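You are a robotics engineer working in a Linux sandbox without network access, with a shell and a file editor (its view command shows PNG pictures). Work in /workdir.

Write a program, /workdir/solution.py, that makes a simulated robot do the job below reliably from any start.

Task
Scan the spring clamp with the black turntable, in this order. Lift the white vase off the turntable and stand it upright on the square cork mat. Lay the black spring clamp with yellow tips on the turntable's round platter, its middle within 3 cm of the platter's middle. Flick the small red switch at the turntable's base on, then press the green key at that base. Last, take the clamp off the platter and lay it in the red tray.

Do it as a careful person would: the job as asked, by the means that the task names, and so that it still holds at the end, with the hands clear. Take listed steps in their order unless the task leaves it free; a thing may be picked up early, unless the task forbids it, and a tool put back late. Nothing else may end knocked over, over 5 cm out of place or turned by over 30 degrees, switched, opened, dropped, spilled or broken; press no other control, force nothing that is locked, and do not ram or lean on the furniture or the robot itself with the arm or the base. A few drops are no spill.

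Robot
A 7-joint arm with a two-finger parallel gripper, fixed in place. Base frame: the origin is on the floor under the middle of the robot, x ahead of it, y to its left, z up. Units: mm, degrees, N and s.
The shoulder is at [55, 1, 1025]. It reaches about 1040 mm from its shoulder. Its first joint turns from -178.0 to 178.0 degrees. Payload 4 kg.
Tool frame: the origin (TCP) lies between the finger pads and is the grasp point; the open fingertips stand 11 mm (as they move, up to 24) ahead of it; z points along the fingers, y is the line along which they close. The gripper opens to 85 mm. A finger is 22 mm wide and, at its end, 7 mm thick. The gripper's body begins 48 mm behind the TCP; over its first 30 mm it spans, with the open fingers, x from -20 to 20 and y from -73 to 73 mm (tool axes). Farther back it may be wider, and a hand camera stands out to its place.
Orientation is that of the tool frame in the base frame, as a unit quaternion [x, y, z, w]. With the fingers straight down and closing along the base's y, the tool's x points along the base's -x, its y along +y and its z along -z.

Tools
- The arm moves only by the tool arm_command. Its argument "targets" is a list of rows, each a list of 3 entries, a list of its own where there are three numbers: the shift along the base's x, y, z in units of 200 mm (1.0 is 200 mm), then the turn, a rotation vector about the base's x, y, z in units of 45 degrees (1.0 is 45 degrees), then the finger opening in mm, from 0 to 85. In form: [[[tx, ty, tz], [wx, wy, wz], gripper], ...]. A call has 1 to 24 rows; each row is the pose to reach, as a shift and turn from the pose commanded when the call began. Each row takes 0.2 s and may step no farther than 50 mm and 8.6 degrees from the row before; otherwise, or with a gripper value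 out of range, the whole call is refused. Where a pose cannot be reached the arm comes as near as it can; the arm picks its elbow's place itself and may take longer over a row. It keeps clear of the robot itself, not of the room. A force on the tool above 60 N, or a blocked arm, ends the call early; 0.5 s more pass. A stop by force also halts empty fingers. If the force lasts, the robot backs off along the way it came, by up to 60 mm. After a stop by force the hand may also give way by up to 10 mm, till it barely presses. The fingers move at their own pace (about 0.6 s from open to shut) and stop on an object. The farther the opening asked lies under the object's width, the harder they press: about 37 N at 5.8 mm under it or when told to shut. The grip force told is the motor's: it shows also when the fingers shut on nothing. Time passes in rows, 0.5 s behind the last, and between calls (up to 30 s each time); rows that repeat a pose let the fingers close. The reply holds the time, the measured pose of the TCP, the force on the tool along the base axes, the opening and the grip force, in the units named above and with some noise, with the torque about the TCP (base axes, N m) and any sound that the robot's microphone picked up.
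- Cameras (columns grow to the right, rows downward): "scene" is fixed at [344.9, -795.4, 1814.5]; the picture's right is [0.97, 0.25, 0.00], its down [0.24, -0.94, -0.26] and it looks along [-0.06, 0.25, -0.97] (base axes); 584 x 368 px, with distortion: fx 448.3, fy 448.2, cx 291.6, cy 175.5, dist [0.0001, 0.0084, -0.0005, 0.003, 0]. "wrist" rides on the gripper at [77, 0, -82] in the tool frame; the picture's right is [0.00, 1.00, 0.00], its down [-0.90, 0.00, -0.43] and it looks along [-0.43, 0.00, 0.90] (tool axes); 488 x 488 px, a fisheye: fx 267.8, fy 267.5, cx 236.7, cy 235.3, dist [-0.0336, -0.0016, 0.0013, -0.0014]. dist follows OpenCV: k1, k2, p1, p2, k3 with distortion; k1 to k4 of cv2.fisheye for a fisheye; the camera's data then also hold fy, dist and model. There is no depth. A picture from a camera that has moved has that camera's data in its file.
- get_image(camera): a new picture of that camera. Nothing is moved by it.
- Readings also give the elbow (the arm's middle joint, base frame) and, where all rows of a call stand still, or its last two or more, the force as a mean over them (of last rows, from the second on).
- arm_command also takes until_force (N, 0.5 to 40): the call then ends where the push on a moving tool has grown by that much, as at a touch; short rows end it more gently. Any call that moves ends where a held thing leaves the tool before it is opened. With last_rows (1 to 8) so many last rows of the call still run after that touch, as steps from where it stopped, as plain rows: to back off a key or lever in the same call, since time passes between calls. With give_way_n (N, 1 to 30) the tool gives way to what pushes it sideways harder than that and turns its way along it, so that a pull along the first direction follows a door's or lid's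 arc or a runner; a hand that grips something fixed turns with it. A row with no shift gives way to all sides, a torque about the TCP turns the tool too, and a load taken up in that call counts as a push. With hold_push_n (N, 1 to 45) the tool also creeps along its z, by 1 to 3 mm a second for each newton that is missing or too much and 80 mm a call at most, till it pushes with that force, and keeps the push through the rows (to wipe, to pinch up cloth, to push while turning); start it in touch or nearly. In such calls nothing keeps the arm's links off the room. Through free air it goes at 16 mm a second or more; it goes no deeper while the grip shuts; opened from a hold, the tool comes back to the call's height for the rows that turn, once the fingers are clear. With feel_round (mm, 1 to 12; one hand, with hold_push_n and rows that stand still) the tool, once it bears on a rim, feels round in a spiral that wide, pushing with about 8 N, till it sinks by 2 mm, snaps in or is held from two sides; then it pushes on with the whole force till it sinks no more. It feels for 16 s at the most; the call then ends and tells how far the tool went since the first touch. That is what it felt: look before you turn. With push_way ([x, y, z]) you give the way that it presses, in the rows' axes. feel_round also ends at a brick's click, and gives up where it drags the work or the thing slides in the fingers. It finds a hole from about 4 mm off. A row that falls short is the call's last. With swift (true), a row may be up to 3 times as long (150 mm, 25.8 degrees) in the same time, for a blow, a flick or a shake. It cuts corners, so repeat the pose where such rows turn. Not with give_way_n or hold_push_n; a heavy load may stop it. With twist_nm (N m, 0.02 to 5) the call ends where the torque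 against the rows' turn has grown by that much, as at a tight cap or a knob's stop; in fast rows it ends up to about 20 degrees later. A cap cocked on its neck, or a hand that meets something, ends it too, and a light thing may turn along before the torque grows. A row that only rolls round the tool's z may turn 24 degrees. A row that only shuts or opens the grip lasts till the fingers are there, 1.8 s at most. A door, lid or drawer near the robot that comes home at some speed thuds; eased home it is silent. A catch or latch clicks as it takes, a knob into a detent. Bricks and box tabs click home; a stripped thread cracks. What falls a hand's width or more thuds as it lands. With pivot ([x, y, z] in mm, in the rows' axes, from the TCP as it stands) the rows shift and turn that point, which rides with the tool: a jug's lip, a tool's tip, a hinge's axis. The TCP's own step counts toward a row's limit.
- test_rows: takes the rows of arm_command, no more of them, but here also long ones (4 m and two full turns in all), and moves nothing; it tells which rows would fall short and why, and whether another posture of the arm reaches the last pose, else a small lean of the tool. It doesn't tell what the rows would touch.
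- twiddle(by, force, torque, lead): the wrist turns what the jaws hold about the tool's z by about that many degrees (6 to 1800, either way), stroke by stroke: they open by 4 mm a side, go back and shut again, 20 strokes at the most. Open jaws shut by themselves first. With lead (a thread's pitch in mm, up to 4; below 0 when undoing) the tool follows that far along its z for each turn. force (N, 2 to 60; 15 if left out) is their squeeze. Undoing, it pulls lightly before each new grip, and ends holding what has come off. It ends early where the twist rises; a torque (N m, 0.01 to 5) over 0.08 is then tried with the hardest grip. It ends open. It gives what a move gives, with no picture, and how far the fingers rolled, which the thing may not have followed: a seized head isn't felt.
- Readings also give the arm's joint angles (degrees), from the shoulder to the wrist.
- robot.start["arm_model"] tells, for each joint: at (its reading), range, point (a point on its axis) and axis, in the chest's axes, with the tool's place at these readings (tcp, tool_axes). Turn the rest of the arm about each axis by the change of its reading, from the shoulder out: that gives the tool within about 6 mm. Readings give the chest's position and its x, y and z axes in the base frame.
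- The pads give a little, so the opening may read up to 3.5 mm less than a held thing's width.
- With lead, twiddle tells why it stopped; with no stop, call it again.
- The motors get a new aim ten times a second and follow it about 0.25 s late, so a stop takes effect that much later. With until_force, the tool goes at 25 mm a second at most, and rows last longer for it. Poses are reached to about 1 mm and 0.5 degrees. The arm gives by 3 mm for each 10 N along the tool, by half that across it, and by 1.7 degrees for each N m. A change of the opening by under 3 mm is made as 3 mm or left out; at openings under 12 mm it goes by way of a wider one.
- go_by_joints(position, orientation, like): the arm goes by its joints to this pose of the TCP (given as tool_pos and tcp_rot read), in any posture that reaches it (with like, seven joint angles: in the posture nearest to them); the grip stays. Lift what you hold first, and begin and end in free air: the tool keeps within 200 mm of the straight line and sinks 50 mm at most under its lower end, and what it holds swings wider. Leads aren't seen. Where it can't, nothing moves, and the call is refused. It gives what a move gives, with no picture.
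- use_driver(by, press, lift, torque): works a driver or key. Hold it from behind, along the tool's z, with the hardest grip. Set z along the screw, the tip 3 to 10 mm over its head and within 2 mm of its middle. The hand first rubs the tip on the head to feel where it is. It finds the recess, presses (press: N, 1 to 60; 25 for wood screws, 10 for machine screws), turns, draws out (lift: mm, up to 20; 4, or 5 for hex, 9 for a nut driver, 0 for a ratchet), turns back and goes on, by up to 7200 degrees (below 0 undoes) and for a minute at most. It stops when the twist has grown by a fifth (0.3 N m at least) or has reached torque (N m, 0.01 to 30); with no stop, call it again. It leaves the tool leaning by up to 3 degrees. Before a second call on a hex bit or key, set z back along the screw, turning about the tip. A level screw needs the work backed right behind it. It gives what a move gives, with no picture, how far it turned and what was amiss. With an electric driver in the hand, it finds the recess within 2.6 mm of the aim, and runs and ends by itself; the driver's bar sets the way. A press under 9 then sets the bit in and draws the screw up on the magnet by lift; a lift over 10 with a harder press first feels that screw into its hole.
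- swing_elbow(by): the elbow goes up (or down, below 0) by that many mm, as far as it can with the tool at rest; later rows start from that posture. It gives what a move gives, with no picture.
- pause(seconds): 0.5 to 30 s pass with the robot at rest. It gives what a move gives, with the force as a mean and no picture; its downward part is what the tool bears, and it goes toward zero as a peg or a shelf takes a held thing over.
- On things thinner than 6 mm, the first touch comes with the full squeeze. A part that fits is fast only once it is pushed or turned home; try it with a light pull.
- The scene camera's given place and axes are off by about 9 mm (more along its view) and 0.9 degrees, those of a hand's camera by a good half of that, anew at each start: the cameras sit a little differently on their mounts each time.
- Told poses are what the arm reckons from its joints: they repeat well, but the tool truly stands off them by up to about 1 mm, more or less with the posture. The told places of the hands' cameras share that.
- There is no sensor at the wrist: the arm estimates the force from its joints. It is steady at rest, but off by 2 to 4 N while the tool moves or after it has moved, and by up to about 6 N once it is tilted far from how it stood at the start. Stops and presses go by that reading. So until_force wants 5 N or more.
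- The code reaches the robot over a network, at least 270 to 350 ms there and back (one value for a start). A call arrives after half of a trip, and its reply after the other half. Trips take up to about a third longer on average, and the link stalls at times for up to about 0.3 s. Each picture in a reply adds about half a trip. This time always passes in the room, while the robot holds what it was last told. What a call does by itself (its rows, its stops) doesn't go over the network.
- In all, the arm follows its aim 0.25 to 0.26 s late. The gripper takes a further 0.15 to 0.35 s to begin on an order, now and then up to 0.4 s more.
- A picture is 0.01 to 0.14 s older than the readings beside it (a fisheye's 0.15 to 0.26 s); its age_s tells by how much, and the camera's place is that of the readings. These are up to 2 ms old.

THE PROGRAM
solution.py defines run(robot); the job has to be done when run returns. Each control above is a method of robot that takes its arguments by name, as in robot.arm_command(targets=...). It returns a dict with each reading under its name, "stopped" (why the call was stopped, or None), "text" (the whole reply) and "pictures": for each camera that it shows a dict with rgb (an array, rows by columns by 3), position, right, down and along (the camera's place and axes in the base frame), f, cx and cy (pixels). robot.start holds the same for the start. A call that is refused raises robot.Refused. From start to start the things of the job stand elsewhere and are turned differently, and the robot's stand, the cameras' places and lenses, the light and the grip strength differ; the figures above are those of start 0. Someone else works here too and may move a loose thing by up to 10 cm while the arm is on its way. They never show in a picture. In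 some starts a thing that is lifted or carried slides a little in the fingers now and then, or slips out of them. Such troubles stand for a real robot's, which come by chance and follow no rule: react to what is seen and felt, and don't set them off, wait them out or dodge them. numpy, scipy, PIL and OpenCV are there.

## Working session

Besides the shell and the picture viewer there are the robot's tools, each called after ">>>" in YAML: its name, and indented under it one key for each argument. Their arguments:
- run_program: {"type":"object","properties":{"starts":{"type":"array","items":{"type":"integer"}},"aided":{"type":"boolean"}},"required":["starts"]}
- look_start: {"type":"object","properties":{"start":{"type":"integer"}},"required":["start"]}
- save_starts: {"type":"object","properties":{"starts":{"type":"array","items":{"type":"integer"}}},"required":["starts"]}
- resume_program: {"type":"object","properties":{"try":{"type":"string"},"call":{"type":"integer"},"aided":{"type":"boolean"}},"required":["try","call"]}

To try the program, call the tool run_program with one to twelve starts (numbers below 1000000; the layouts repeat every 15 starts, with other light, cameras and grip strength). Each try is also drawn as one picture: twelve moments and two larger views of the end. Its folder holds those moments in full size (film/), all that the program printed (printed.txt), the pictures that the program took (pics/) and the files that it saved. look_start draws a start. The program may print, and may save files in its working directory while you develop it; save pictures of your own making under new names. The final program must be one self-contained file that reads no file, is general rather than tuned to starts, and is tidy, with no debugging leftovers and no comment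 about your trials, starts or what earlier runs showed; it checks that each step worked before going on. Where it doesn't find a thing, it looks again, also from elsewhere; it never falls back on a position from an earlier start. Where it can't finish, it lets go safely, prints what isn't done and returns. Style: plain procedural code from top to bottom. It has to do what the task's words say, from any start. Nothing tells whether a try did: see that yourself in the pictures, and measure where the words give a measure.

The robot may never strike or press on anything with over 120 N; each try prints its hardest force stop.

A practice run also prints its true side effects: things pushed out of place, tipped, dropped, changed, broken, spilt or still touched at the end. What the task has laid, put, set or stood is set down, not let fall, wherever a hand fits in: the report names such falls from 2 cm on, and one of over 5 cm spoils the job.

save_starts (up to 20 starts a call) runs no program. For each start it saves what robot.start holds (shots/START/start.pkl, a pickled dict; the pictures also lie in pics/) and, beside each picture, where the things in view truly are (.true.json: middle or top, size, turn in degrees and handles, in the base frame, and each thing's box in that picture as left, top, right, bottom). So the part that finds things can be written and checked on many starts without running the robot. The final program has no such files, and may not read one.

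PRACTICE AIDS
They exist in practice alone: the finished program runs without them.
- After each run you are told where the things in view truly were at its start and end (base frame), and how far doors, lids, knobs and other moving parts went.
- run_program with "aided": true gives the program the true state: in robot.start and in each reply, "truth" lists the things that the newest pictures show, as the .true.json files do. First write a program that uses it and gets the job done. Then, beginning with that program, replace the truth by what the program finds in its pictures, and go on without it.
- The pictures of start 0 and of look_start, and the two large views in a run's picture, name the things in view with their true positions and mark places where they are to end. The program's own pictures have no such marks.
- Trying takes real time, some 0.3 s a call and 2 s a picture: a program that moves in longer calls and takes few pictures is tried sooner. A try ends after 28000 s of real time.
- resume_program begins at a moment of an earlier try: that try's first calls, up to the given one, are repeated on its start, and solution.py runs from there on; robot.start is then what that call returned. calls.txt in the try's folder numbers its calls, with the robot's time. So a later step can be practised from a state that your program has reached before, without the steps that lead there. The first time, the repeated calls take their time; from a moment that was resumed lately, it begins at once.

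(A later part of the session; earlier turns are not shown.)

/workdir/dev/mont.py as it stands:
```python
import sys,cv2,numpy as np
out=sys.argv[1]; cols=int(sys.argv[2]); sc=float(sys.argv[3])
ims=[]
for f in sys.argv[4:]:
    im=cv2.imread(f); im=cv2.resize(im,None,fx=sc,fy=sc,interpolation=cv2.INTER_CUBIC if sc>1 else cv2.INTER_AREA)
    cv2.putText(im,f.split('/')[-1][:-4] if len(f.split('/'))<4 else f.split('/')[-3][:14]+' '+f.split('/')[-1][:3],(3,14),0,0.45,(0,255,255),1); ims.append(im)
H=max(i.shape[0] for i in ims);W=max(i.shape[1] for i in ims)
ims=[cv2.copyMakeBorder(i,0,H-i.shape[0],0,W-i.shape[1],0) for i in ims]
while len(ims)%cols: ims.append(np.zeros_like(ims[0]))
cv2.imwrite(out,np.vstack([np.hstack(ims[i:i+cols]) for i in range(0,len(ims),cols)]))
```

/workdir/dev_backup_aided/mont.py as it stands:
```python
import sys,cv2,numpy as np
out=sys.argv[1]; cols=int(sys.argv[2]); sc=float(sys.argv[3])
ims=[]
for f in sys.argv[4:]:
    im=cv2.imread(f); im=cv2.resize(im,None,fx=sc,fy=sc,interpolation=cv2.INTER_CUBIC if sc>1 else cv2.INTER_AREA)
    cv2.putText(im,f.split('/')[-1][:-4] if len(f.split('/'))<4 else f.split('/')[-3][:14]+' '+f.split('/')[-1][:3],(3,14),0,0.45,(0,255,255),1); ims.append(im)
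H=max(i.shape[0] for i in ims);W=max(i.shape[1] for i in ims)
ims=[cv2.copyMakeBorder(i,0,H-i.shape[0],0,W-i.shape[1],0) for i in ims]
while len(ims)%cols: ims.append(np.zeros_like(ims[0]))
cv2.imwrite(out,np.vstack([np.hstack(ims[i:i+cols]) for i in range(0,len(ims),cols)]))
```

```bash
cd /workdir && grep -v ' pic ' runs/037_start22/log.txt | sed -n '18,200p' | cut -c1-190; echo; awk '/locate vase/{p=1} p{print} /switch_is_on False/{exit}' runs/037_start119/log.txt | grep -v ' pic ' | cut -c1-170 | head -70; python3 dev/mont.py /tmp/s22.png 4 0.8 $(ls runs/037_start22/pics/*wrist.png | tail -8)
```

```text
  35.8   travel ok [393. 140. 859.] [ 94  45  76 125 -33  36 -48] elbow z 1316
  35.8   update mat ok q[1.   0.96] [444.6  85.3 720.4] yaw 20 tilt 0 ERR [-0.4  1.3  0.4] 0.3 tt 0
  35.8   update clamp ok q[0.84 0.78] [462.8 200.1 720.4] yaw 0 tilt 0 ERR [-0.2  1.9  0.4] 0.1 tt 2
  35.8  locate mat [444.6  85.3 720.4] yaw 20 tilt 0 ERR [-0.4  1.3  0.4] 0.3 tt 0
  40.6   travel ok [513. 411. 967.] [ 63  31  32  90 -28  41  22] elbow z 1384
  40.6   update vase ok q[1. 1.] [502.5 460.3 787.4] yaw -2 tilt 0 ERR [-1.5  0.3  0.4] 0.0 tt 0
  40.6  locate vase [502.5 460.3 787.4] yaw -2 tilt 0 ERR [-1.5  0.3  0.4] 0.0 tt 0
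  40.6   plan_grasp vase [494. 458. 856.] open 85.0 tilt 45 twist -30 room 190
  45.8   travel ok [432. 440. 920.] [106  44  62 112 -31  10 -20] elbow z 1324
  45.8   update vase ok q[1. 1.] [501.9 460.2 787.4] yaw -1 tilt 0 ERR [-2.1  0.2  0.4] 0.0 tt 0
  49.4   update vase ok q[1. 1.] [502.  460.4 787.4] yaw -3 tilt 0 ERR [-2.   0.4  0.4] 0.0 tt 0
  52.9   update vase ok q[1.   0.97] [502.3 460.3 787.4] yaw -32 tilt 0 ERR [-1.8  0.3  0.4] 0.0 tt 0
  57.9  pick vase ok w 58.8 f 32.4
  57.9   stop: stopped in row 7: the held thing left the tool; the commanded pose is now the measured one [0.5, -3.5, 0.8] [514.5, 326.6, 884.4] 47.3
  60.0  travel FAILED [514. 327. 884.] [ 49  29  14 113 -14   7  11] elbow z 1392
  62.0    stop: stopped in row 3: the force on the tool changed by as much as was asked; the commanded pos [0.9, -2.3, 2.9] [515.9, 326.0, 887.1] 45.6
  63.4    stop: stopped in row 3: the force on the tool changed by as much as was asked; the commanded pos [0.6, -3.3, 1.1] [516.1, 325.5, 887.7] 44.9
  65.0    stop: stopped in row 3: the force on the tool changed by as much as was asked; the commanded pos [0.5, -2.8, -0.3] [517.7, 325.2, 888.0] 44.4
  66.5    stop: stopped in row 3: the force on the tool changed by as much as was asked; the commanded pos [1.3, -3.9, 0.4] [521.3, 324.2, 887.6] 43.5
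  68.0   lower_until_touch vase height 98.1 lean 13 force [ 1.3 -3.9  0.4]
  72.5  let_down LETDOWN vase
  74.0   travel ok [456. 276. 900.] [ 44  20  12 120 -16  16  16] elbow z 1419
  74.0   update vase ok q[0.92 0.93] [566.  256.6 761. ] yaw 94 tilt 102 ERR [-0.6  0.8  1.4] 0.0 tt 101
  74.0   update tray ok q[0.9 1. ] [708.9 208.8 720.4] yaw 23 tilt 0 ERR [-1.1 -0.2  0.4] 0.1 tt 0
  74.0   update clamp ok q[0.86 0.91] [458.7 198.  720.4] yaw -2 tilt 0 ERR [-1.6  0.8  0.4] 0.2 tt 2
  74.0  locate vase [566.  256.6 761. ] yaw 94 tilt 102 ERR [-0.6  0.8  1.4] 0.0 tt 101
  77.2  travel ok [ 456.  276. 1041.] [ 51   8  19 105  -5  42   5] elbow z 1441
  77.2  END cpu 11

  49.2  locate vase [ 558.1 -605.2  787.1] yaw -26 tilt 0 ERR [-0.9 -0.2  0.1] 0.0 tt 0
  49.2   plan_grasp vase [ 551. -600.  856.] open 85.0 tilt 45 twist 15 room 150
  53.7   travel ok [ 498. -564.  920.] [-74  43 -25  90 -10   8  36] elbow z 1334
  53.7   update vase ok q[1. 1.] [ 557.7 -604.6  787.1] yaw -27 tilt 0 ERR [-1.3  0.4  0.1] 0.0 tt 0
  57.2   update vase ok q[1. 1.] [ 557.7 -605.3  787.1] yaw -32 tilt 0 ERR [-1.3 -0.3  0.1] 0.0 tt 0
  60.8   update vase ok q[1.   0.88] [ 557.6 -605.1  787.1] yaw -56 tilt 0 ERR [-1.4 -0.1  0.1] 0.0 tt 0
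  65.8  pick vase ok w 49.6 f 4.3
  73.5  travel ok [ 106. -465.  829.] [-14  67  72 113 -33  32 -59] elbow z 1181
  73.5  update mat ok q[0.26 0.8 ] [ 101.8 -469.6  720.1] yaw 69 tilt 0 ERR [-0.2  0.4  0.1] 0.0 tt 0
  73.5   stop: stopped in row 2: the force on the tool changed by as much as was asked; the commanded pos [-0.5, 1.9, 0.5] [106.5, -465.0, 828.4] 48.1
  75.5   stop: stopped in row 3: the force on the tool changed by as much as was asked; the commanded pos [1.6, -1.3, -0.7] [107.1, -464.9, 827.7] 48.1
  77.0   stop: stopped in row 2: the force on the tool changed by as much as was asked; the commanded pos [1.6, -0.5, -0.8] [107.5, -464.6, 827.2] 48.1
  78.3   stop: stopped in row 3: the force on the tool changed by as much as was asked; the commanded pos [-0.7, 0.4, 0.1] [107.5, -464.7, 826.8] 48.1
  79.8  lower_until_touch vase height 28.2 lean 0 force [-0.7  0.4  0.1]
  82.4  travel ok [ 108. -464.  827.] [-14  68  72 112 -32  32 -59] elbow z 1180
  82.4  update mat ok q[0.22 0.94] [ 101.6 -469.4  720.1] yaw 69 tilt 0 ERR [-0.4  0.6  0.1] 0.1 tt 0
  82.4   stop: stopped in row 3: the force on the tool changed by as much as was asked; the commanded pos [0.6, -0.2, -0.3] [108.0, -463.9, 826.0] 48.1
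  84.5   stop: stopped in row 3: the force on the tool changed by as much as was asked; the commanded pos [0.2, 1.7, 1.0] [108.5, -462.8, 825.8] 48.1
  86.0   stop: stopped in row 3: the force on the tool changed by as much as was asked; the commanded pos [1.8, 2.0, -0.5] [108.8, -462.9, 825.8] 48.1
  87.3   stop: stopped in row 3: the force on the tool changed by as much as was asked; the commanded pos [1.8, 1.6, 1.4] [109.5, -462.5, 826.0] 48.1
  88.7  lower_until_touch vase height 27.4 lean 0 force [1.8 1.6 1.4]
  91.2  travel ok [ 108. -465.  826.] [-14  68  72 112 -32  32 -60] elbow z 1179
  91.2  update mat ok q[0.26 1.  ] [ 101.9 -469.5  720.1] yaw 69 tilt 0 ERR [-0.1  0.5  0.1] 0.0 tt 0
  91.2   stop: stopped in row 3: the force on the tool changed by as much as was asked; the commanded pos [0.6, 0.6, -0.2] [107.5, -465.1, 825.7] 48.1
  93.2   stop: stopped in row 3: the force on the tool changed by as much as was asked; the commanded pos [1.3, 1.6, -0.6] [107.8, -464.5, 825.7] 48.1
  94.5   stop: stopped in row 2: the force on the tool changed by as much as was asked; the commanded pos [-0.5, 1.4, 0.4] [107.3, -464.7, 825.7] 48.1
  95.9   stop: stopped in row 3: the force on the tool changed by as much as was asked; the commanded pos [-0.3, 2.4, -0.1] [107.9, -464.4, 825.7] 48.1
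  97.2  lower_until_touch vase height 27.1 lean 0 force [-0.3  2.4 -0.1]
  99.9  travel ok [ 107. -464.  826.] [-15  68  72 112 -32  32 -60] elbow z 1179
  99.9  update mat ok q[0.24 1.  ] [ 102.  -469.7  720.1] yaw 69 tilt 0 ERR [0.  0.3 0.1] 0.2 tt 0
  99.9   stop: stopped in row 3: the force on the tool changed by as much as was asked; the commanded pos [-0.2, -0.5, 0.9] [107.0, -464.5, 825.8] 48.1
 102.0   stop: stopped in row 3: the force on the tool changed by as much as was asked; the commanded pos [-0.2, 1.2, 0.8] [107.4, -463.5, 825.7] 48.1
 103.4   stop: stopped in row 3: the force on the tool changed by as much as was asked; the commanded pos [0.9, 1.1, -1.3] [107.5, -464.3, 825.8] 48.1
 104.8   stop: stopped in row 3: the force on the tool changed by as much as was asked; the commanded pos [1.9, 0.8, 0.8] [107.5, -463.3, 825.6] 48.1
 106.1  lower_until_touch vase height 27.0 lean 0 force [1.9 0.8 0.8]
 108.7  travel ok [ 108. -464.  826.] [-14  67  72 112 -32  32 -60] elbow z 1181
 108.7  update mat ok q[0.23 0.86] [ 101.8 -470.   720.1] yaw 69 tilt 0 ERR [-0.2  0.   0.1] 0.1 tt 0
 108.7   stop: stopped in row 3: the force on the tool changed by as much as was asked; the commanded pos [-0.2, 1.9, -0.3] [108.1, -463.8, 825.6] 48.1
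 110.9   stop: stopped in row 2: the force on the tool changed by as much as was asked; the commanded pos [-0.8, 0.8, -0.6] [107.8, -464.1, 825.8] 48.1
 112.2   stop: stopped in row 2: the force on the tool changed by as much as was asked; the commanded pos [-0.3, 1.9, 0.9] [108.3, -463.1, 825.7] 48.1
 113.5   stop: stopped in row 3: the force on the tool changed by as much as was asked; the commanded pos [0.5, 2.0, 1.6] [108.2, -463.0, 825.7] 48.1
 114.9  lower_until_touch vase height 27.1 lean 0 force [0.5 2.  1.6]
 117.4  travel ok [ 108. -465.  825.] [-15  67  72 112 -32  32 -60] elbow z 1181
 117.4  update mat ok q[0.24 0.9 ] [ 101.8 -469.9  720.1] yaw 68 tilt 0 ERR [-0.2  1.1  0.1] 0.5 tt 0
 117.4   stop: stopped in row 3: the force on the tool changed by as much as was asked; the commanded pos [1.1, 1.1, -0.3] [107.7, -465.2, 825.4] 48.1
 119.5   stop: stopped in row 3: the force on the tool changed by as much as was asked; the commanded pos [0.6, 0.9, 1.0] [108.2, -464.6, 825.5] 48.1
 121.0   stop: stopped in row 3: the force on the tool changed by as much as was asked; the commanded pos [1.0, 0.3, -0.2] [108.3, -464.5, 825.4] 48.1
 122.3   stop: stopped in row 3: the force on the tool changed by as much as was asked; the commanded pos [0.5, 0.8, 1.1] [107.8, -464.4, 825.5] 48.1
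 123.7  lower_until_touch vase height 26.9 lean 0 force [0.5 0.8 1.1]
 132.1   travel ok [  94. -404.  916.] [-58  12  33 127 -21  23  22] elbow z 1436
 132.1   update vase ok q[1. 1.] [ 108.  -463.6  730.1] yaw 175 tilt 0 ERR [-1.   0.4  0.1] 0.0 tt 0
 132.1   update mat ok q[0.82 0.95] [ 101.6 -470.7  720.1] yaw 69 tilt 0 ERR [-0.4  0.3  0.1] 0.0 tt 0
 132.1   update clamp ok q[1.   0.72] [ 197.8 -568.1  720.1] yaw -90 tilt 0 ERR [-0.4 -0.1  0.1] 0.2 tt 2
 132.1  locate vase [ 108.  -463.6  730.1] yaw 175 tilt 0 ERR [-1.   0.4  0.1] 0.0 tt 0
 135.1   travel ok [ 183. -506.  868.] [-60  30  22 110 -29  24  27] elbow z 1389
 135.1   update clamp ok q[1.   0.89] [ 196.5 -568.6  720.1] yaw -90 tilt 0 ERR [-1.7 -0.6  0.1] 0.1 tt 2
 135.1  locate clamp [ 196.5 -568.6  720.1] yaw -90 tilt 0 ERR [-1.7 -0.6  0.1] 0.1 tt 2
 135.1   plan_grasp clamp [ 197. -574.  745.] open 78 tilt 15 twist -14 room 37
 139.6   travel ok [ 196. -551.  831.] [-55  42  31  96 -30  35   9] elbow z 1336
 139.6   update clamp ok q[1.   0.91] [ 197.1 -567.9  720.1] yaw -90 tilt 0 ERR [-1.1  0.1  0.1] 0.1 tt 2
 143.1   update clamp ok q[1.   0.84] [ 197.2 -567.9  720.1] yaw -90 tilt 0 ERR [-1.   0.1  0.1] 0.1 tt 2
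 146.7   update clamp ok q[0.61 0.84] [ 197.2 -567.4  720.1] yaw -90 tilt 0 ERR [-1.   0.6  0.1] 0.1 tt 2
 151.5  pick clamp ok w 59.6 f 26.7
 156.4  travel ok [ 520. -577.  837.] [-44  60  22  51 -23  57  13] elbow z 1234
 156.4  update_grip False [ 516.5 -572.5  811.3] yaw -50 tilt 0 ERR [-0.8  1.5  0.3] 0.1 tt 1 q[0.35 0.84] w 59.6
 156.4  update turntable ok q[0.62 0.86] [ 519.  -570.   720.1] yaw -90 tilt 0 ERR [-1.   0.   0.1] 0.1 tt 0
 156.4   stop: stopped in row 18: the force on the tool changed by as much as was asked; the commanded po [0.6, -0.7, 0.0] [520.1, -577.6, 812.4] 59.6
 161.4  lower_until_touch clamp height -0.0 lean 0 force [ 0.6 -0.7  0. ]
 167.7   travel ok [ 469. -513.  930.] [-39  37  21  84 -22  37  17] elbow z 1359
 167.7   update clamp ok q[1.   0.89] [ 515.9 -573.6  787.1] yaw -50 tilt 0 ERR [-1.4  0.4  0.1] 0.5 tt 2
```

View /workdir/runs/037_start22/film.png

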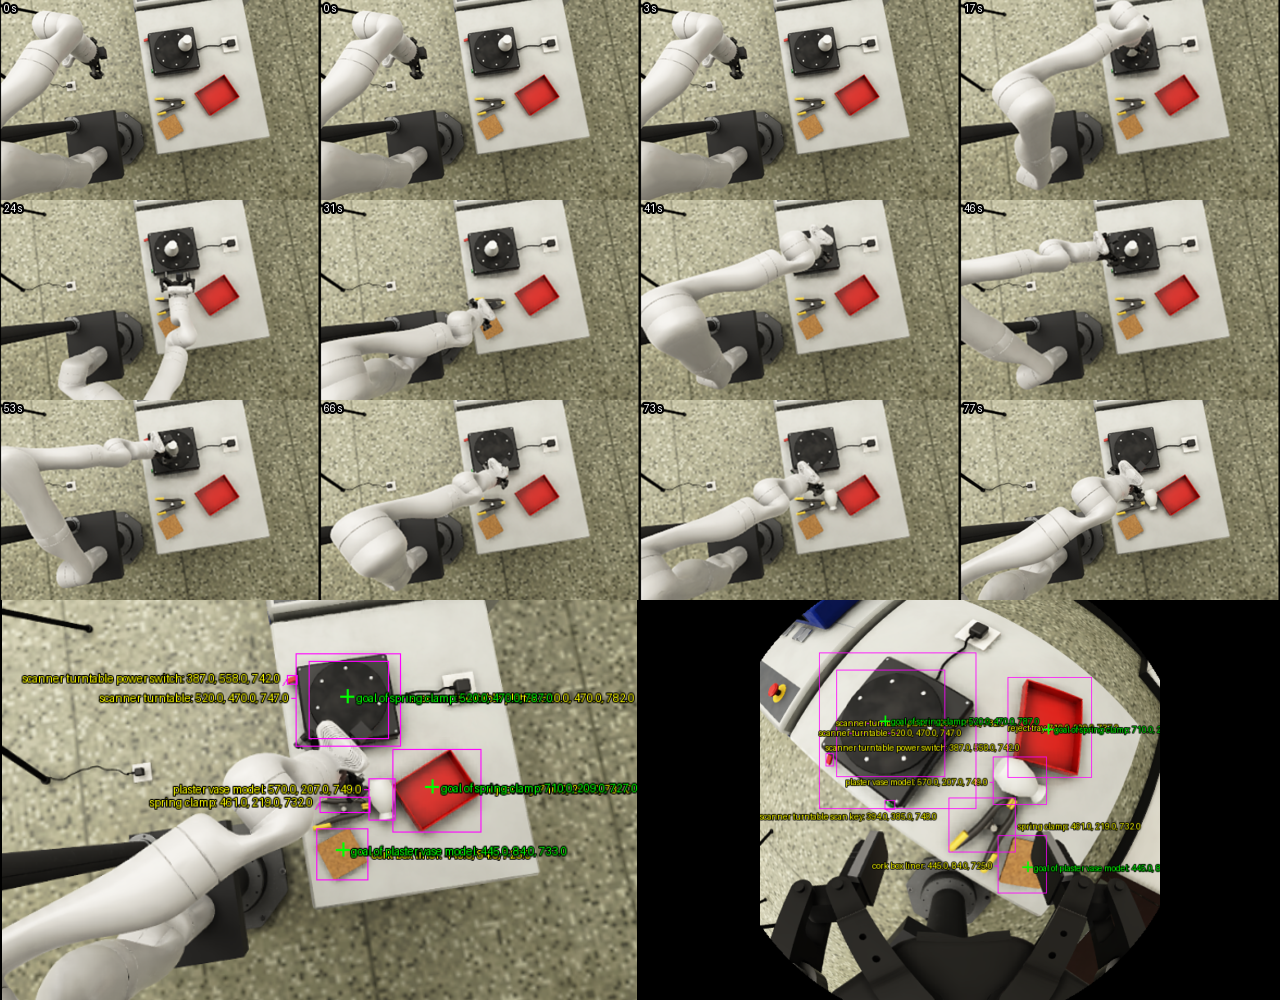

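View /tmp/s22.png

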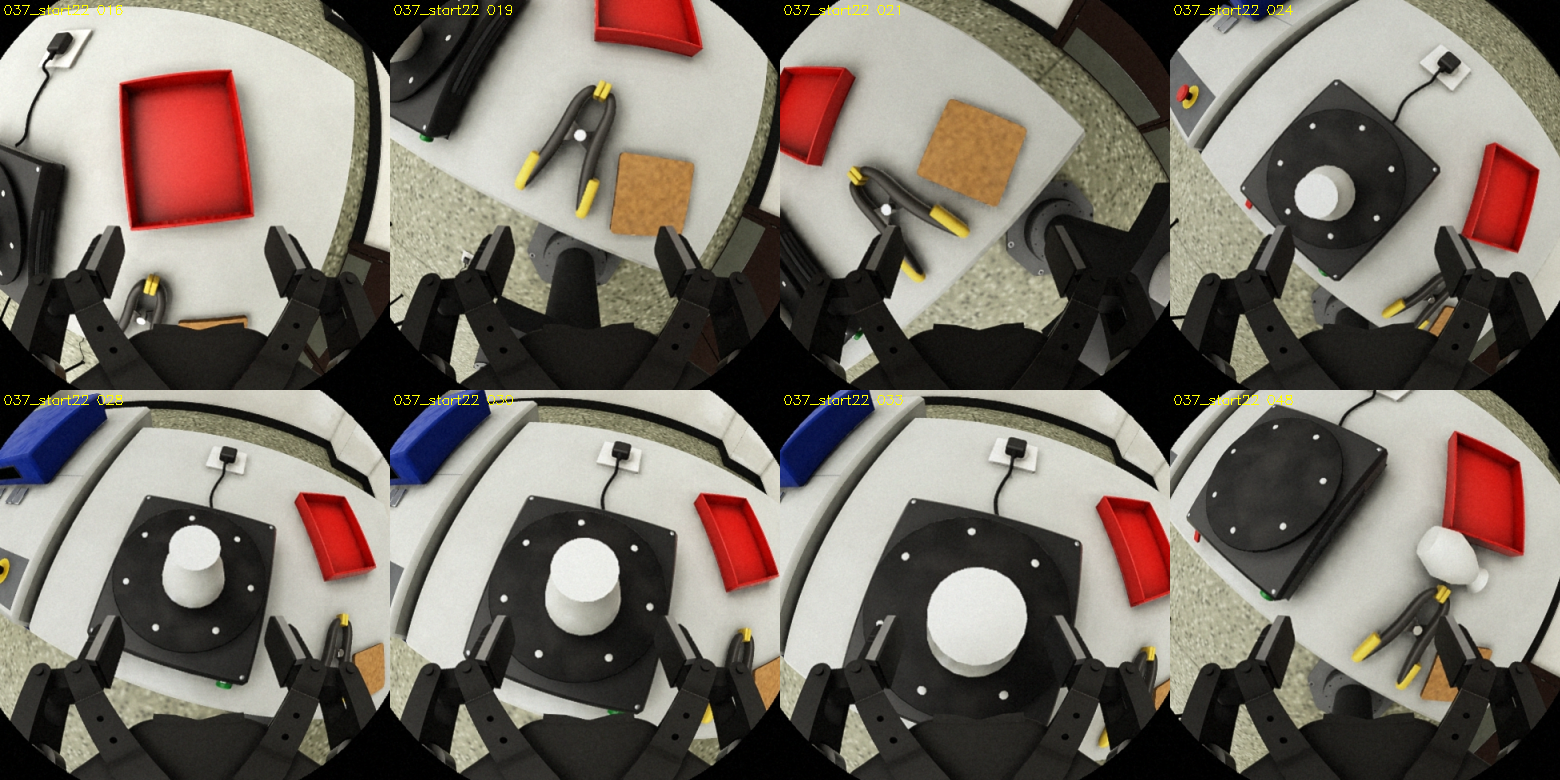

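```bash
cd /workdir && ls && ls dev && wc -l dev/p*.py solution.py && md5sum solution.py runs/031_start117/solution.py
```

```text
dev
dev_backup_010
dev_backup_030
dev_backup_aided
log.txt
old
pics
runs
shots
solution.py
start0
tools_show.py
S.py
S_022.py
base.py
cal.pkl
cam.py
chk.py
ed.py
fake.py
fallcover.py
fallplan.py
measure.py
mk.sh
mont.py
p0_head.py
p1_vision.py
p2_move.py
p3_aided.py
p3_look.py
p4_job.py
p8_drops.py
p9_debug.py
replay.py
resume.py
solution_010.py
torque.py
tr.py
vasefind.py
x.py
   212 dev/p0_head.py
   311 dev/p1_vision.py
   183 dev/p2_move.py
    57 dev/p3_aided.py
   222 dev/p3_look.py
   429 dev/p4_job.py
    16 dev/p8_drops.py
    80 dev/p9_debug.py
  1357 solution.py
  2867 total
0073ac7d256e4cd5d31e0d0900cfe574  solution.py
21df3bb5858d47446a4adb1d25db7f64  runs/031_start117/solution.py
```

```bash
cd /workdir && cat dev/p0_head.py dev/p2_move.py
```

```text
"""Scan a spring clamp on a turntable: vase to the mat, clamp to the platter, switch on,
key pressed, clamp to the tray.  Lengths are in mm, angles in degrees, forces in N."""
import itertools

import cv2
import numpy as np
from scipy.optimize import least_squares
from scipy.spatial import ConvexHull, cKDTree
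from scipy.spatial.transform import Rotation

UP = np.array([0.0, 0.0, 1.0])

# The robot.
FULL_OPEN = 85.0
UPPER_ARM, FOREARM, WRIST_TO_TCP = 420.8, 314.4, 309.5
REACH = (300.0, 729.0)                      # comfortable span from shoulder to wrist
STRONG_REACH = 645.0                        # beyond this span the shoulder has little force to spare
CAMERA_IN_TOOL = np.array([77.0, 0.0, -82.0])
CAMERA_LEAN = 25.5

# The things.  Each has its origin in the middle of its underside.  The turntable's x runs
# from its controls to its back, the clamp's toward its jaws, the tray's along its length.
BENCH_HEIGHT_GUESS = 720.0
HOUSING = (120.0, 110.0, 55.0)              # half length, half width, height
PLATTER_RADIUS, PLATTER_TOP = 97.0, 67.0
SCREW = np.array([109.3, 99.2, 54.7])
DOT_COUNT, DOT_RADIUS, DOT_HEIGHT = 7, 80.2, 67.5
SWITCH_PIVOT = np.array([-120.0, 88.0, 27.0])
KEY_FACE = np.array([-130.0, -85.0, 27.5])
MAT = (50.0, 50.0, 10.0)
TRAY = (90.0, 70.0, 35.0)
TRAY_WALL = 3.0
VASE_PROFILE = np.array([[0, 20], [12, 27], [35, 34], [58, 28], [82, 14], [100, 20]], float)
VASE_BELLY = np.array([0.0, 0.0, 35.0])
CLAMP_ARM = np.array([[60, 13], [50, 17.6], [35, 20], [10, 21.2], [-12, 23], [-38, 28], [-66, 37]])
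CLAMP_SLEEVE = np.array([[-35.6, 36.2], [-70.7, 39.5]])
CLAMP_PIVOT, CLAMP_HEIGHT = 10.0, 24.0
CLAMP_MIDDLE = np.array([0.0, 4.0, 0.0])    # the point that goes over the platter's middle

arm = {}        # the robot, its last reading, the opening asked for and what it holds
world = {}      # the bench's height and the pose (position, rotation) of each thing


class Trouble(Exception):
    """A step cannot be finished."""


# ---------------------------------------------------------------- geometry

def heading(angle):
    return np.array([np.cos(np.radians(angle)), np.sin(np.radians(angle)), 0.0])


def bearing(vector):
    return np.degrees(np.arctan2(vector[1], vector[0]))


def wrap(angle):
    return (angle + 180.0) % 360.0 - 180.0


def turn(axis, angle):
    return Rotation.from_rotvec(np.radians(angle) * np.asarray(axis, float)).as_matrix()


def flat_pose(x, y, z, yaw):
    return np.array([x, y, z], float), turn(UP, yaw)


def yaw_of(pose):
    return bearing(pose[1][:, 0])


def placed(pose, points):
    return np.asarray(points) @ pose[1].T + pose[0]


def local(pose, points):
    return (np.asarray(points) - pose[0]) @ pose[1]


def compose(a, b):
    return placed(a, b[0]), a[1] @ b[1]


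def inverse(pose):
    return -pose[0] @ pose[1], pose[1].T


def shifted(pose, shift):
    return pose[0] + shift, pose[1]


def tool_rotation(azimuth, tilt, spin=0.0):
    """Fingers down and tilted toward the azimuth; with no spin the camera is on top."""
    return turn(UP, azimuth) @ turn([0, -1, 0], tilt) @ turn([1, 0, 0], 180) @ turn(UP, spin)


def box_corners(low, high):
    return np.array(list(itertools.product(*zip(low, high))), float)


def ring(radius, z, count=24):
    return np.array([radius * heading(a) + z * UP for a in np.arange(count) * 360.0 / count])


def outline(half_x, half_y, z, spacing=8.0):
    corners = np.array([[1, 1], [-1, 1], [-1, -1], [1, -1], [1, 1]]) * [half_x, half_y]
    edges = [np.linspace(a, b, int(np.linalg.norm(b - a) / spacing), endpoint=False)
             for a, b in zip(corners, corners[1:])]
    return np.insert(np.vstack(edges), 2, z, axis=1)


def surface_points(name):
    """Points on a thing, in its own frame, for keeping clear of it."""
    if name == "vase":
        heights = np.linspace(0, 100, 11)
        radii = np.interp(heights, [0, 35, 100], [20, 34, 20])
        return np.vstack([ring(r, z, 16) for z, r in zip(heights, radii)] + [ring(8, 100, 4)])
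    if name == "clamp":
        x = np.linspace(-76, 76, 20)
        y = np.interp(x, [-76, -28, -10, 45, 76], [47, 41, 30, 26, 8])
        return np.vstack([np.c_[x, side * y, np.full(20, z)]
                          for side in (-1, 1) for z in (3, CLAMP_HEIGHT)])
    if name == "mat":
        return np.vstack([outline(r, r, MAT[2]) for r in (10, 30, MAT[0])])
    if name == "tray":
        return np.vstack([outline(TRAY[0] - inset, TRAY[1] - inset, z) for inset, z in
                          ((0, TRAY[2]), (TRAY_WALL, TRAY[2]), (TRAY_WALL, 22), (TRAY_WALL, 10))])
    return np.vstack([outline(*HOUSING), outline(HOUSING[0], HOUSING[1], 35)]
                     + [ring(r, PLATTER_TOP, int(r / 2)) for r in (15, 35, 55, 75, PLATTER_RADIUS)])


SURFACE = {name: surface_points(name) for name in ("turntable", "vase", "mat", "clamp", "tray")}
# A fallen vase rests on its belly and its lip; this is its pose from the spot under the belly.
ON_ITS_SIDE = np.array([-34.2, 0.0, 40.6]), turn([0, 1, 0], 102.2)


def fallen(name, pose):
    return name == "vase" and pose[1][2, 2] < 0.5


def fingertip_lead(opening):
    """How far the fingertips stand ahead of the TCP; they swing forward as they shut."""
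    return 24.0 - 57.0 * (0.9947 - np.sqrt(1.0 - (opening / 114.0 - 0.103) ** 2))


def hand_boxes(opening):
    """Boxes (low corner, high corner) round the hand, in the tool frame."""
    tip, half = fingertip_lead(opening), opening / 2
    span = 60 + 13 * opening / FULL_OPEN
    boxes = [([-20, -span, -90], [20, span, -48]), ([-42, -48, -330], [42, 48, -78]),
             ([40, -25, -130], [100, 25, -70])]
    for low, high in (([-11, half, tip - 37], [11, half + 7, tip]),
                      ([-14, half, -48], [14, half + 30, tip - 35])):
        boxes += [(low, high), ([low[0], -high[1], low[2]], [high[0], -low[1], high[2]])]
    return np.array(boxes, float)


def obstacles(*ignored):
    return np.vstack([placed(world[name], SURFACE[name]) for name in SURFACE
                      if name in world and name not in ignored] or [np.zeros((1, 3))])


def hand_clearance(pose, opening, points):
    boxes = hand_boxes(opening)
    points = local(pose, points)[:, None]
    gaps = np.maximum(np.maximum(boxes[:, 0] - points, points - boxes[:, 1]), 0)
    return np.sqrt((gaps ** 2).sum(axis=2).min())


def lowest_point(pose, opening):
    boxes = hand_boxes(opening)
    return pose[0][2] + np.minimum(boxes[:, 0] * pose[1][2], boxes[:, 1] * pose[1][2]).sum(axis=1).min()


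def radial(point):
    return bearing(point - arm["shoulder"])


def wrist_offset(pose):
    return pose[0] - WRIST_TO_TCP * pose[1][:, 2] - arm["shoulder"]


def wrist_twist(pose):
    """Roughly the last joint's angle: how far the camera's side is turned from straight out."""
    outward = heading(radial(pose[0]))
    swing = Rotation.align_vectors([-UP], [pose[1][:, 2]])[0]
    return wrap(bearing(swing.apply(pose[1][:, 0])) - bearing(outward))


def posture(pose):
    """The joint angles that give a pose with the elbow up and the wrist bent the usual way."""
    wrist = wrist_offset(pose)
    span = np.linalg.norm(wrist)
    rise = np.degrees(np.arcsin(wrist[2] / span))
    at_shoulder, at_wrist = (np.degrees(np.arccos(np.clip((span ** 2 + a ** 2 - b ** 2) / (2 * span * a), -1, 1)))
                             for a, b in ((UPPER_ARM, FOREARM), (FOREARM, UPPER_ARM)))
    hand = tool_rotation(bearing(wrist), 90 + rise - at_wrist).T @ pose[1]
    return np.array([bearing(wrist), 90 - rise - at_shoulder, 0, at_shoulder + at_wrist, -bearing(-hand[:, 2]),
                     np.degrees(np.arccos(np.clip(hand[2, 2], -1, 1))), bearing(hand[2])])


def strain(pose):
    """Zero for a pose that the arm reaches with ease, 100 and more where it does not reach it."""
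    span = np.linalg.norm(wrist_offset(pose))
    twist = abs(wrist_twist(pose))
    beyond = max(REACH[0] - span, span - REACH[1], twist - 125)
    if beyond > 0:
        return 100.0 + beyond
    roll, bend = np.abs(posture(pose)[4:6])
    return max(beyond + 40, 0) / 6 + twist / 40 + max(roll - 70, 0) / 30 + max(20 - bend, 0) / 6


# ---------------------------------------------------------------- moving

def remember(reading):
    arm["reading"] = reading
    return reading


def tool_pose():
    reading = arm["reading"]
    return np.array(reading["tool_pos"], float), Rotation.from_quat(reading["tcp_rot"]).as_matrix()


def felt_force():
    return np.array(arm["reading"].get("mean force", arm["reading"]["wrist_force"]), float)


def follow(poses, **guards):
    """Go through the poses, one to a row.  False if the arm was stopped or fell short."""
    for first in range(0, len(poses), 24):
        batch, base = poses[first:first + 24], arm["aim"]
        rows = [[((position - base[0]) / 200).tolist(),
                 (Rotation.from_matrix(rotation @ base[1].T).as_rotvec(degrees=True) / 45).tolist(),
                 float(arm["opening"])] for position, rotation in batch]
        reading = remember(arm["robot"].arm_command(targets=rows, **guards))
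        arm["clicks"] += "click" in str(reading.get("heard"))
        if reading["stopped"] or "short" in reading["text"]:
            arm["aim"] = tool_pose()
            return False
        arm["aim"] = batch[-1]
    return True


def straight(start, end, step):
    swing = Rotation.from_matrix(end[1] @ start[1].T).as_rotvec()
    count = int(max(np.linalg.norm(end[0] - start[0]) / step, np.degrees(np.linalg.norm(swing)) / 7)) + 1
    return [(start[0] + s * (end[0] - start[0]), Rotation.from_rotvec(s * swing).as_matrix() @ start[1])
            for s in np.arange(1, count + 1) / count]


def move(pose, step=20.0, rest=1, **guards):
    return follow(straight(arm["aim"], pose, step) + [pose] * rest, **guards)


def set_opening(opening):
    arm["opening"] = opening
    follow([arm["aim"]] * 5)
    return arm["reading"]["width"]


def sweep(start, end, step):
    """Poses along an arc round the robot, with the wrist turning the way that keeps it off its limit."""
    def described(pose):
        offset = pose[0] - arm["shoulder"]
        twist = wrist_twist(pose)
        lean = Rotation.from_matrix(turn(UP, -bearing(offset)) @ pose[1]
                                    @ tool_rotation(twist, 0).T).as_rotvec()
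        return np.r_[np.hypot(*offset[:2]), bearing(offset), offset[2], twist, lean]

    def pose_at(values):
        position = arm["shoulder"] + values[0] * heading(values[1]) + values[2] * UP
        return position, (turn(UP, values[1]) @ Rotation.from_rotvec(values[4:]).as_matrix()
                          @ tool_rotation(values[3], 0))

    a, b = described(start), described(end)
    probes = [pose_at(a + s * (b - a)) for s in np.linspace(0, 1, 11)]
    rows = max(max(np.linalg.norm(q[0] - p[0]) / step,
                   np.degrees(Rotation.from_matrix(q[1] @ p[1].T).magnitude()) / 7.5)
               for p, q in zip(probes, probes[1:]))
    count = int(10 * rows) + 1
    return [pose_at(a + s * (b - a)) for s in np.arange(1, count + 1) / count]


def room_at(pose, points):
    """The gap between the hand, with what it holds, and the bench or the other things."""
    room = min(hand_clearance(pose, arm["opening"], points.data),
               lowest_point(pose, arm["opening"]) - world["bench"])
    if arm["held"]:
        name, grip = arm["held"]
        load = placed(compose(pose, grip), SURFACE[name])
        room = min(room, points.query(load)[0].min(), load[:, 2].min() - world["bench"])
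    return room


def things_in_the_way():
    return cKDTree(obstacles(arm["held"][0] if arm["held"] else None))


def free_path(goal):
    """Poses to a goal in free air, rising as far as it takes to pass over the things on the way."""
    start, points = arm["aim"], things_in_the_way()
    step = 25.0 if arm["held"] else 45.0
    for height in min(start[0][2], goal[0][2]) + np.arange(0, 300, 10):
        above = [shifted(pose, max(height - pose[0][2], 0) * UP) for pose in (start, goal)]
        across = sweep(*above, step)
        if all(room_at(pose, points) >= 20 for pose in above + across):
            break
    rise = straight(start, above[0], 20) if height > start[0][2] else []
    descent = straight(above[1], goal, 20) if height > goal[0][2] else []
    return rise + across + descent + [goal]


def aloft(pose):
    """The pose raised well over everything on the bench, and drawn in as far as the reach demands."""
    pose = shifted(pose, max(world["bench"] + 320 - pose[0][2], 0) * UP)
    outward = heading(radial(pose[0]))
    return min((shifted(pose, shift * outward) for shift in range(-200, 101, 20)),
               key=lambda moved: strain(moved) + np.linalg.norm(moved[0] - pose[0]) / 40)


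def wound_up():
    return np.any(np.abs(arm["reading"]["joint angles"])[[2, 4, 6]] > [85, 90, 160])


def unwind(goal, elbow_aside=0.0):
    """Ease the last joint off its limit, rise clear of the things, and go by the joints to high
    above the goal, with the elbow up or somewhat aside and the wrist not rolled over."""
    robot, last_joint = arm["robot"], arm["reading"]["joint angles"][6]
    roll = np.sign(last_joint) * np.clip(abs(last_joint) - 130, 0, 45)
    move((arm["aim"][0] + 60 * UP, arm["aim"][1] @ turn(UP, roll)))
    if not move(aloft(arm["aim"]), 30):
        return
    over = aloft(goal)
    like = posture(over) + elbow_aside * np.eye(7)[2]
    if abs(like[4]) > 90:
        like[4:] = wrap(like[4] + 180), -like[5], wrap(like[6] + 180)
    try:
        remember(robot.go_by_joints(position=over[0].tolist(), like=like.tolist(),
                                    orientation=Rotation.from_matrix(over[1]).as_quat().tolist()))
    except robot.Refused:
        remember(robot.swing_elbow(by=300))
    arm["aim"] = tool_pose()


def travel(goal):
    """Go to a pose in free air, in a posture that leaves the joints room to work."""
    for attempt in range(3):
        arrived = follow(free_path(goal))
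        arm["aim"] = tool_pose()
        if arm["reading"]["stopped"] or attempt == 2 or arrived and (attempt or not wound_up()):
            return arrived
        unwind(goal)


def brace(goal):
    """Swing the elbow out, away from where the fingers point: so the shoulder bears less of
    the arm's weight and has more left to lift with.  The hand is at the goal and ends there."""
    side = np.sign(wrap(radial(goal[0]) - bearing(goal[1][:, 2])))
    if side * arm["reading"]["joint angles"][2] < 10:
        unwind(goal, 60 * side)
        if not follow(free_path(goal)):
            return False
    drop = arm["reading"]["elbow"][2] - arm["shoulder"][2] - 40
    if drop > 15:
        remember(arm["robot"].swing_elbow(by=-float(drop)))
    arm["aim"] = tool_pose()
    return not arm["reading"]["stopped"]


def viewpoint(target, distance, azimuth=0.0, slant=10.0):
    """A pose from which the hand's camera sees the target clear of the fingers.

    The azimuth counts from straight out and the slant from straight down; the pose departs
    from both as little as the arm's reach and the things nearby allow.  What the hand holds
    is kept level."""
    options = []
    for swing, lean in itertools.product(range(-90, 91, 15), range(-10, 41, 5)):
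        direction = radial(target) + azimuth + swing
        if arm["held"]:
            rotation = turn(UP, direction - bearing(arm["aim"][1][:, 0])) @ arm["aim"][1]
            sight = rotation @ turn([0, 1, 0], 22 + lean / 2 - CAMERA_LEAN)[:, 2]
        else:
            rotation = tool_rotation(direction, slant + lean + CAMERA_LEAN - 10)
            sight = tool_rotation(direction, slant + lean)[:, 2]
        pose = target - distance * sight - rotation @ CAMERA_IN_TOOL, rotation
        options.append((strain(pose) + abs(swing) / 10 + abs(lean) / 4, pose))
    options.sort(key=lambda option: option[0])
    points = things_in_the_way()
    for cost, pose in options:
        if cost < 100 and room_at(pose, points) > 20:
            return pose
    return viewpoint(target, distance + 40, azimuth, slant) if distance < 500 else options[0][1]
```

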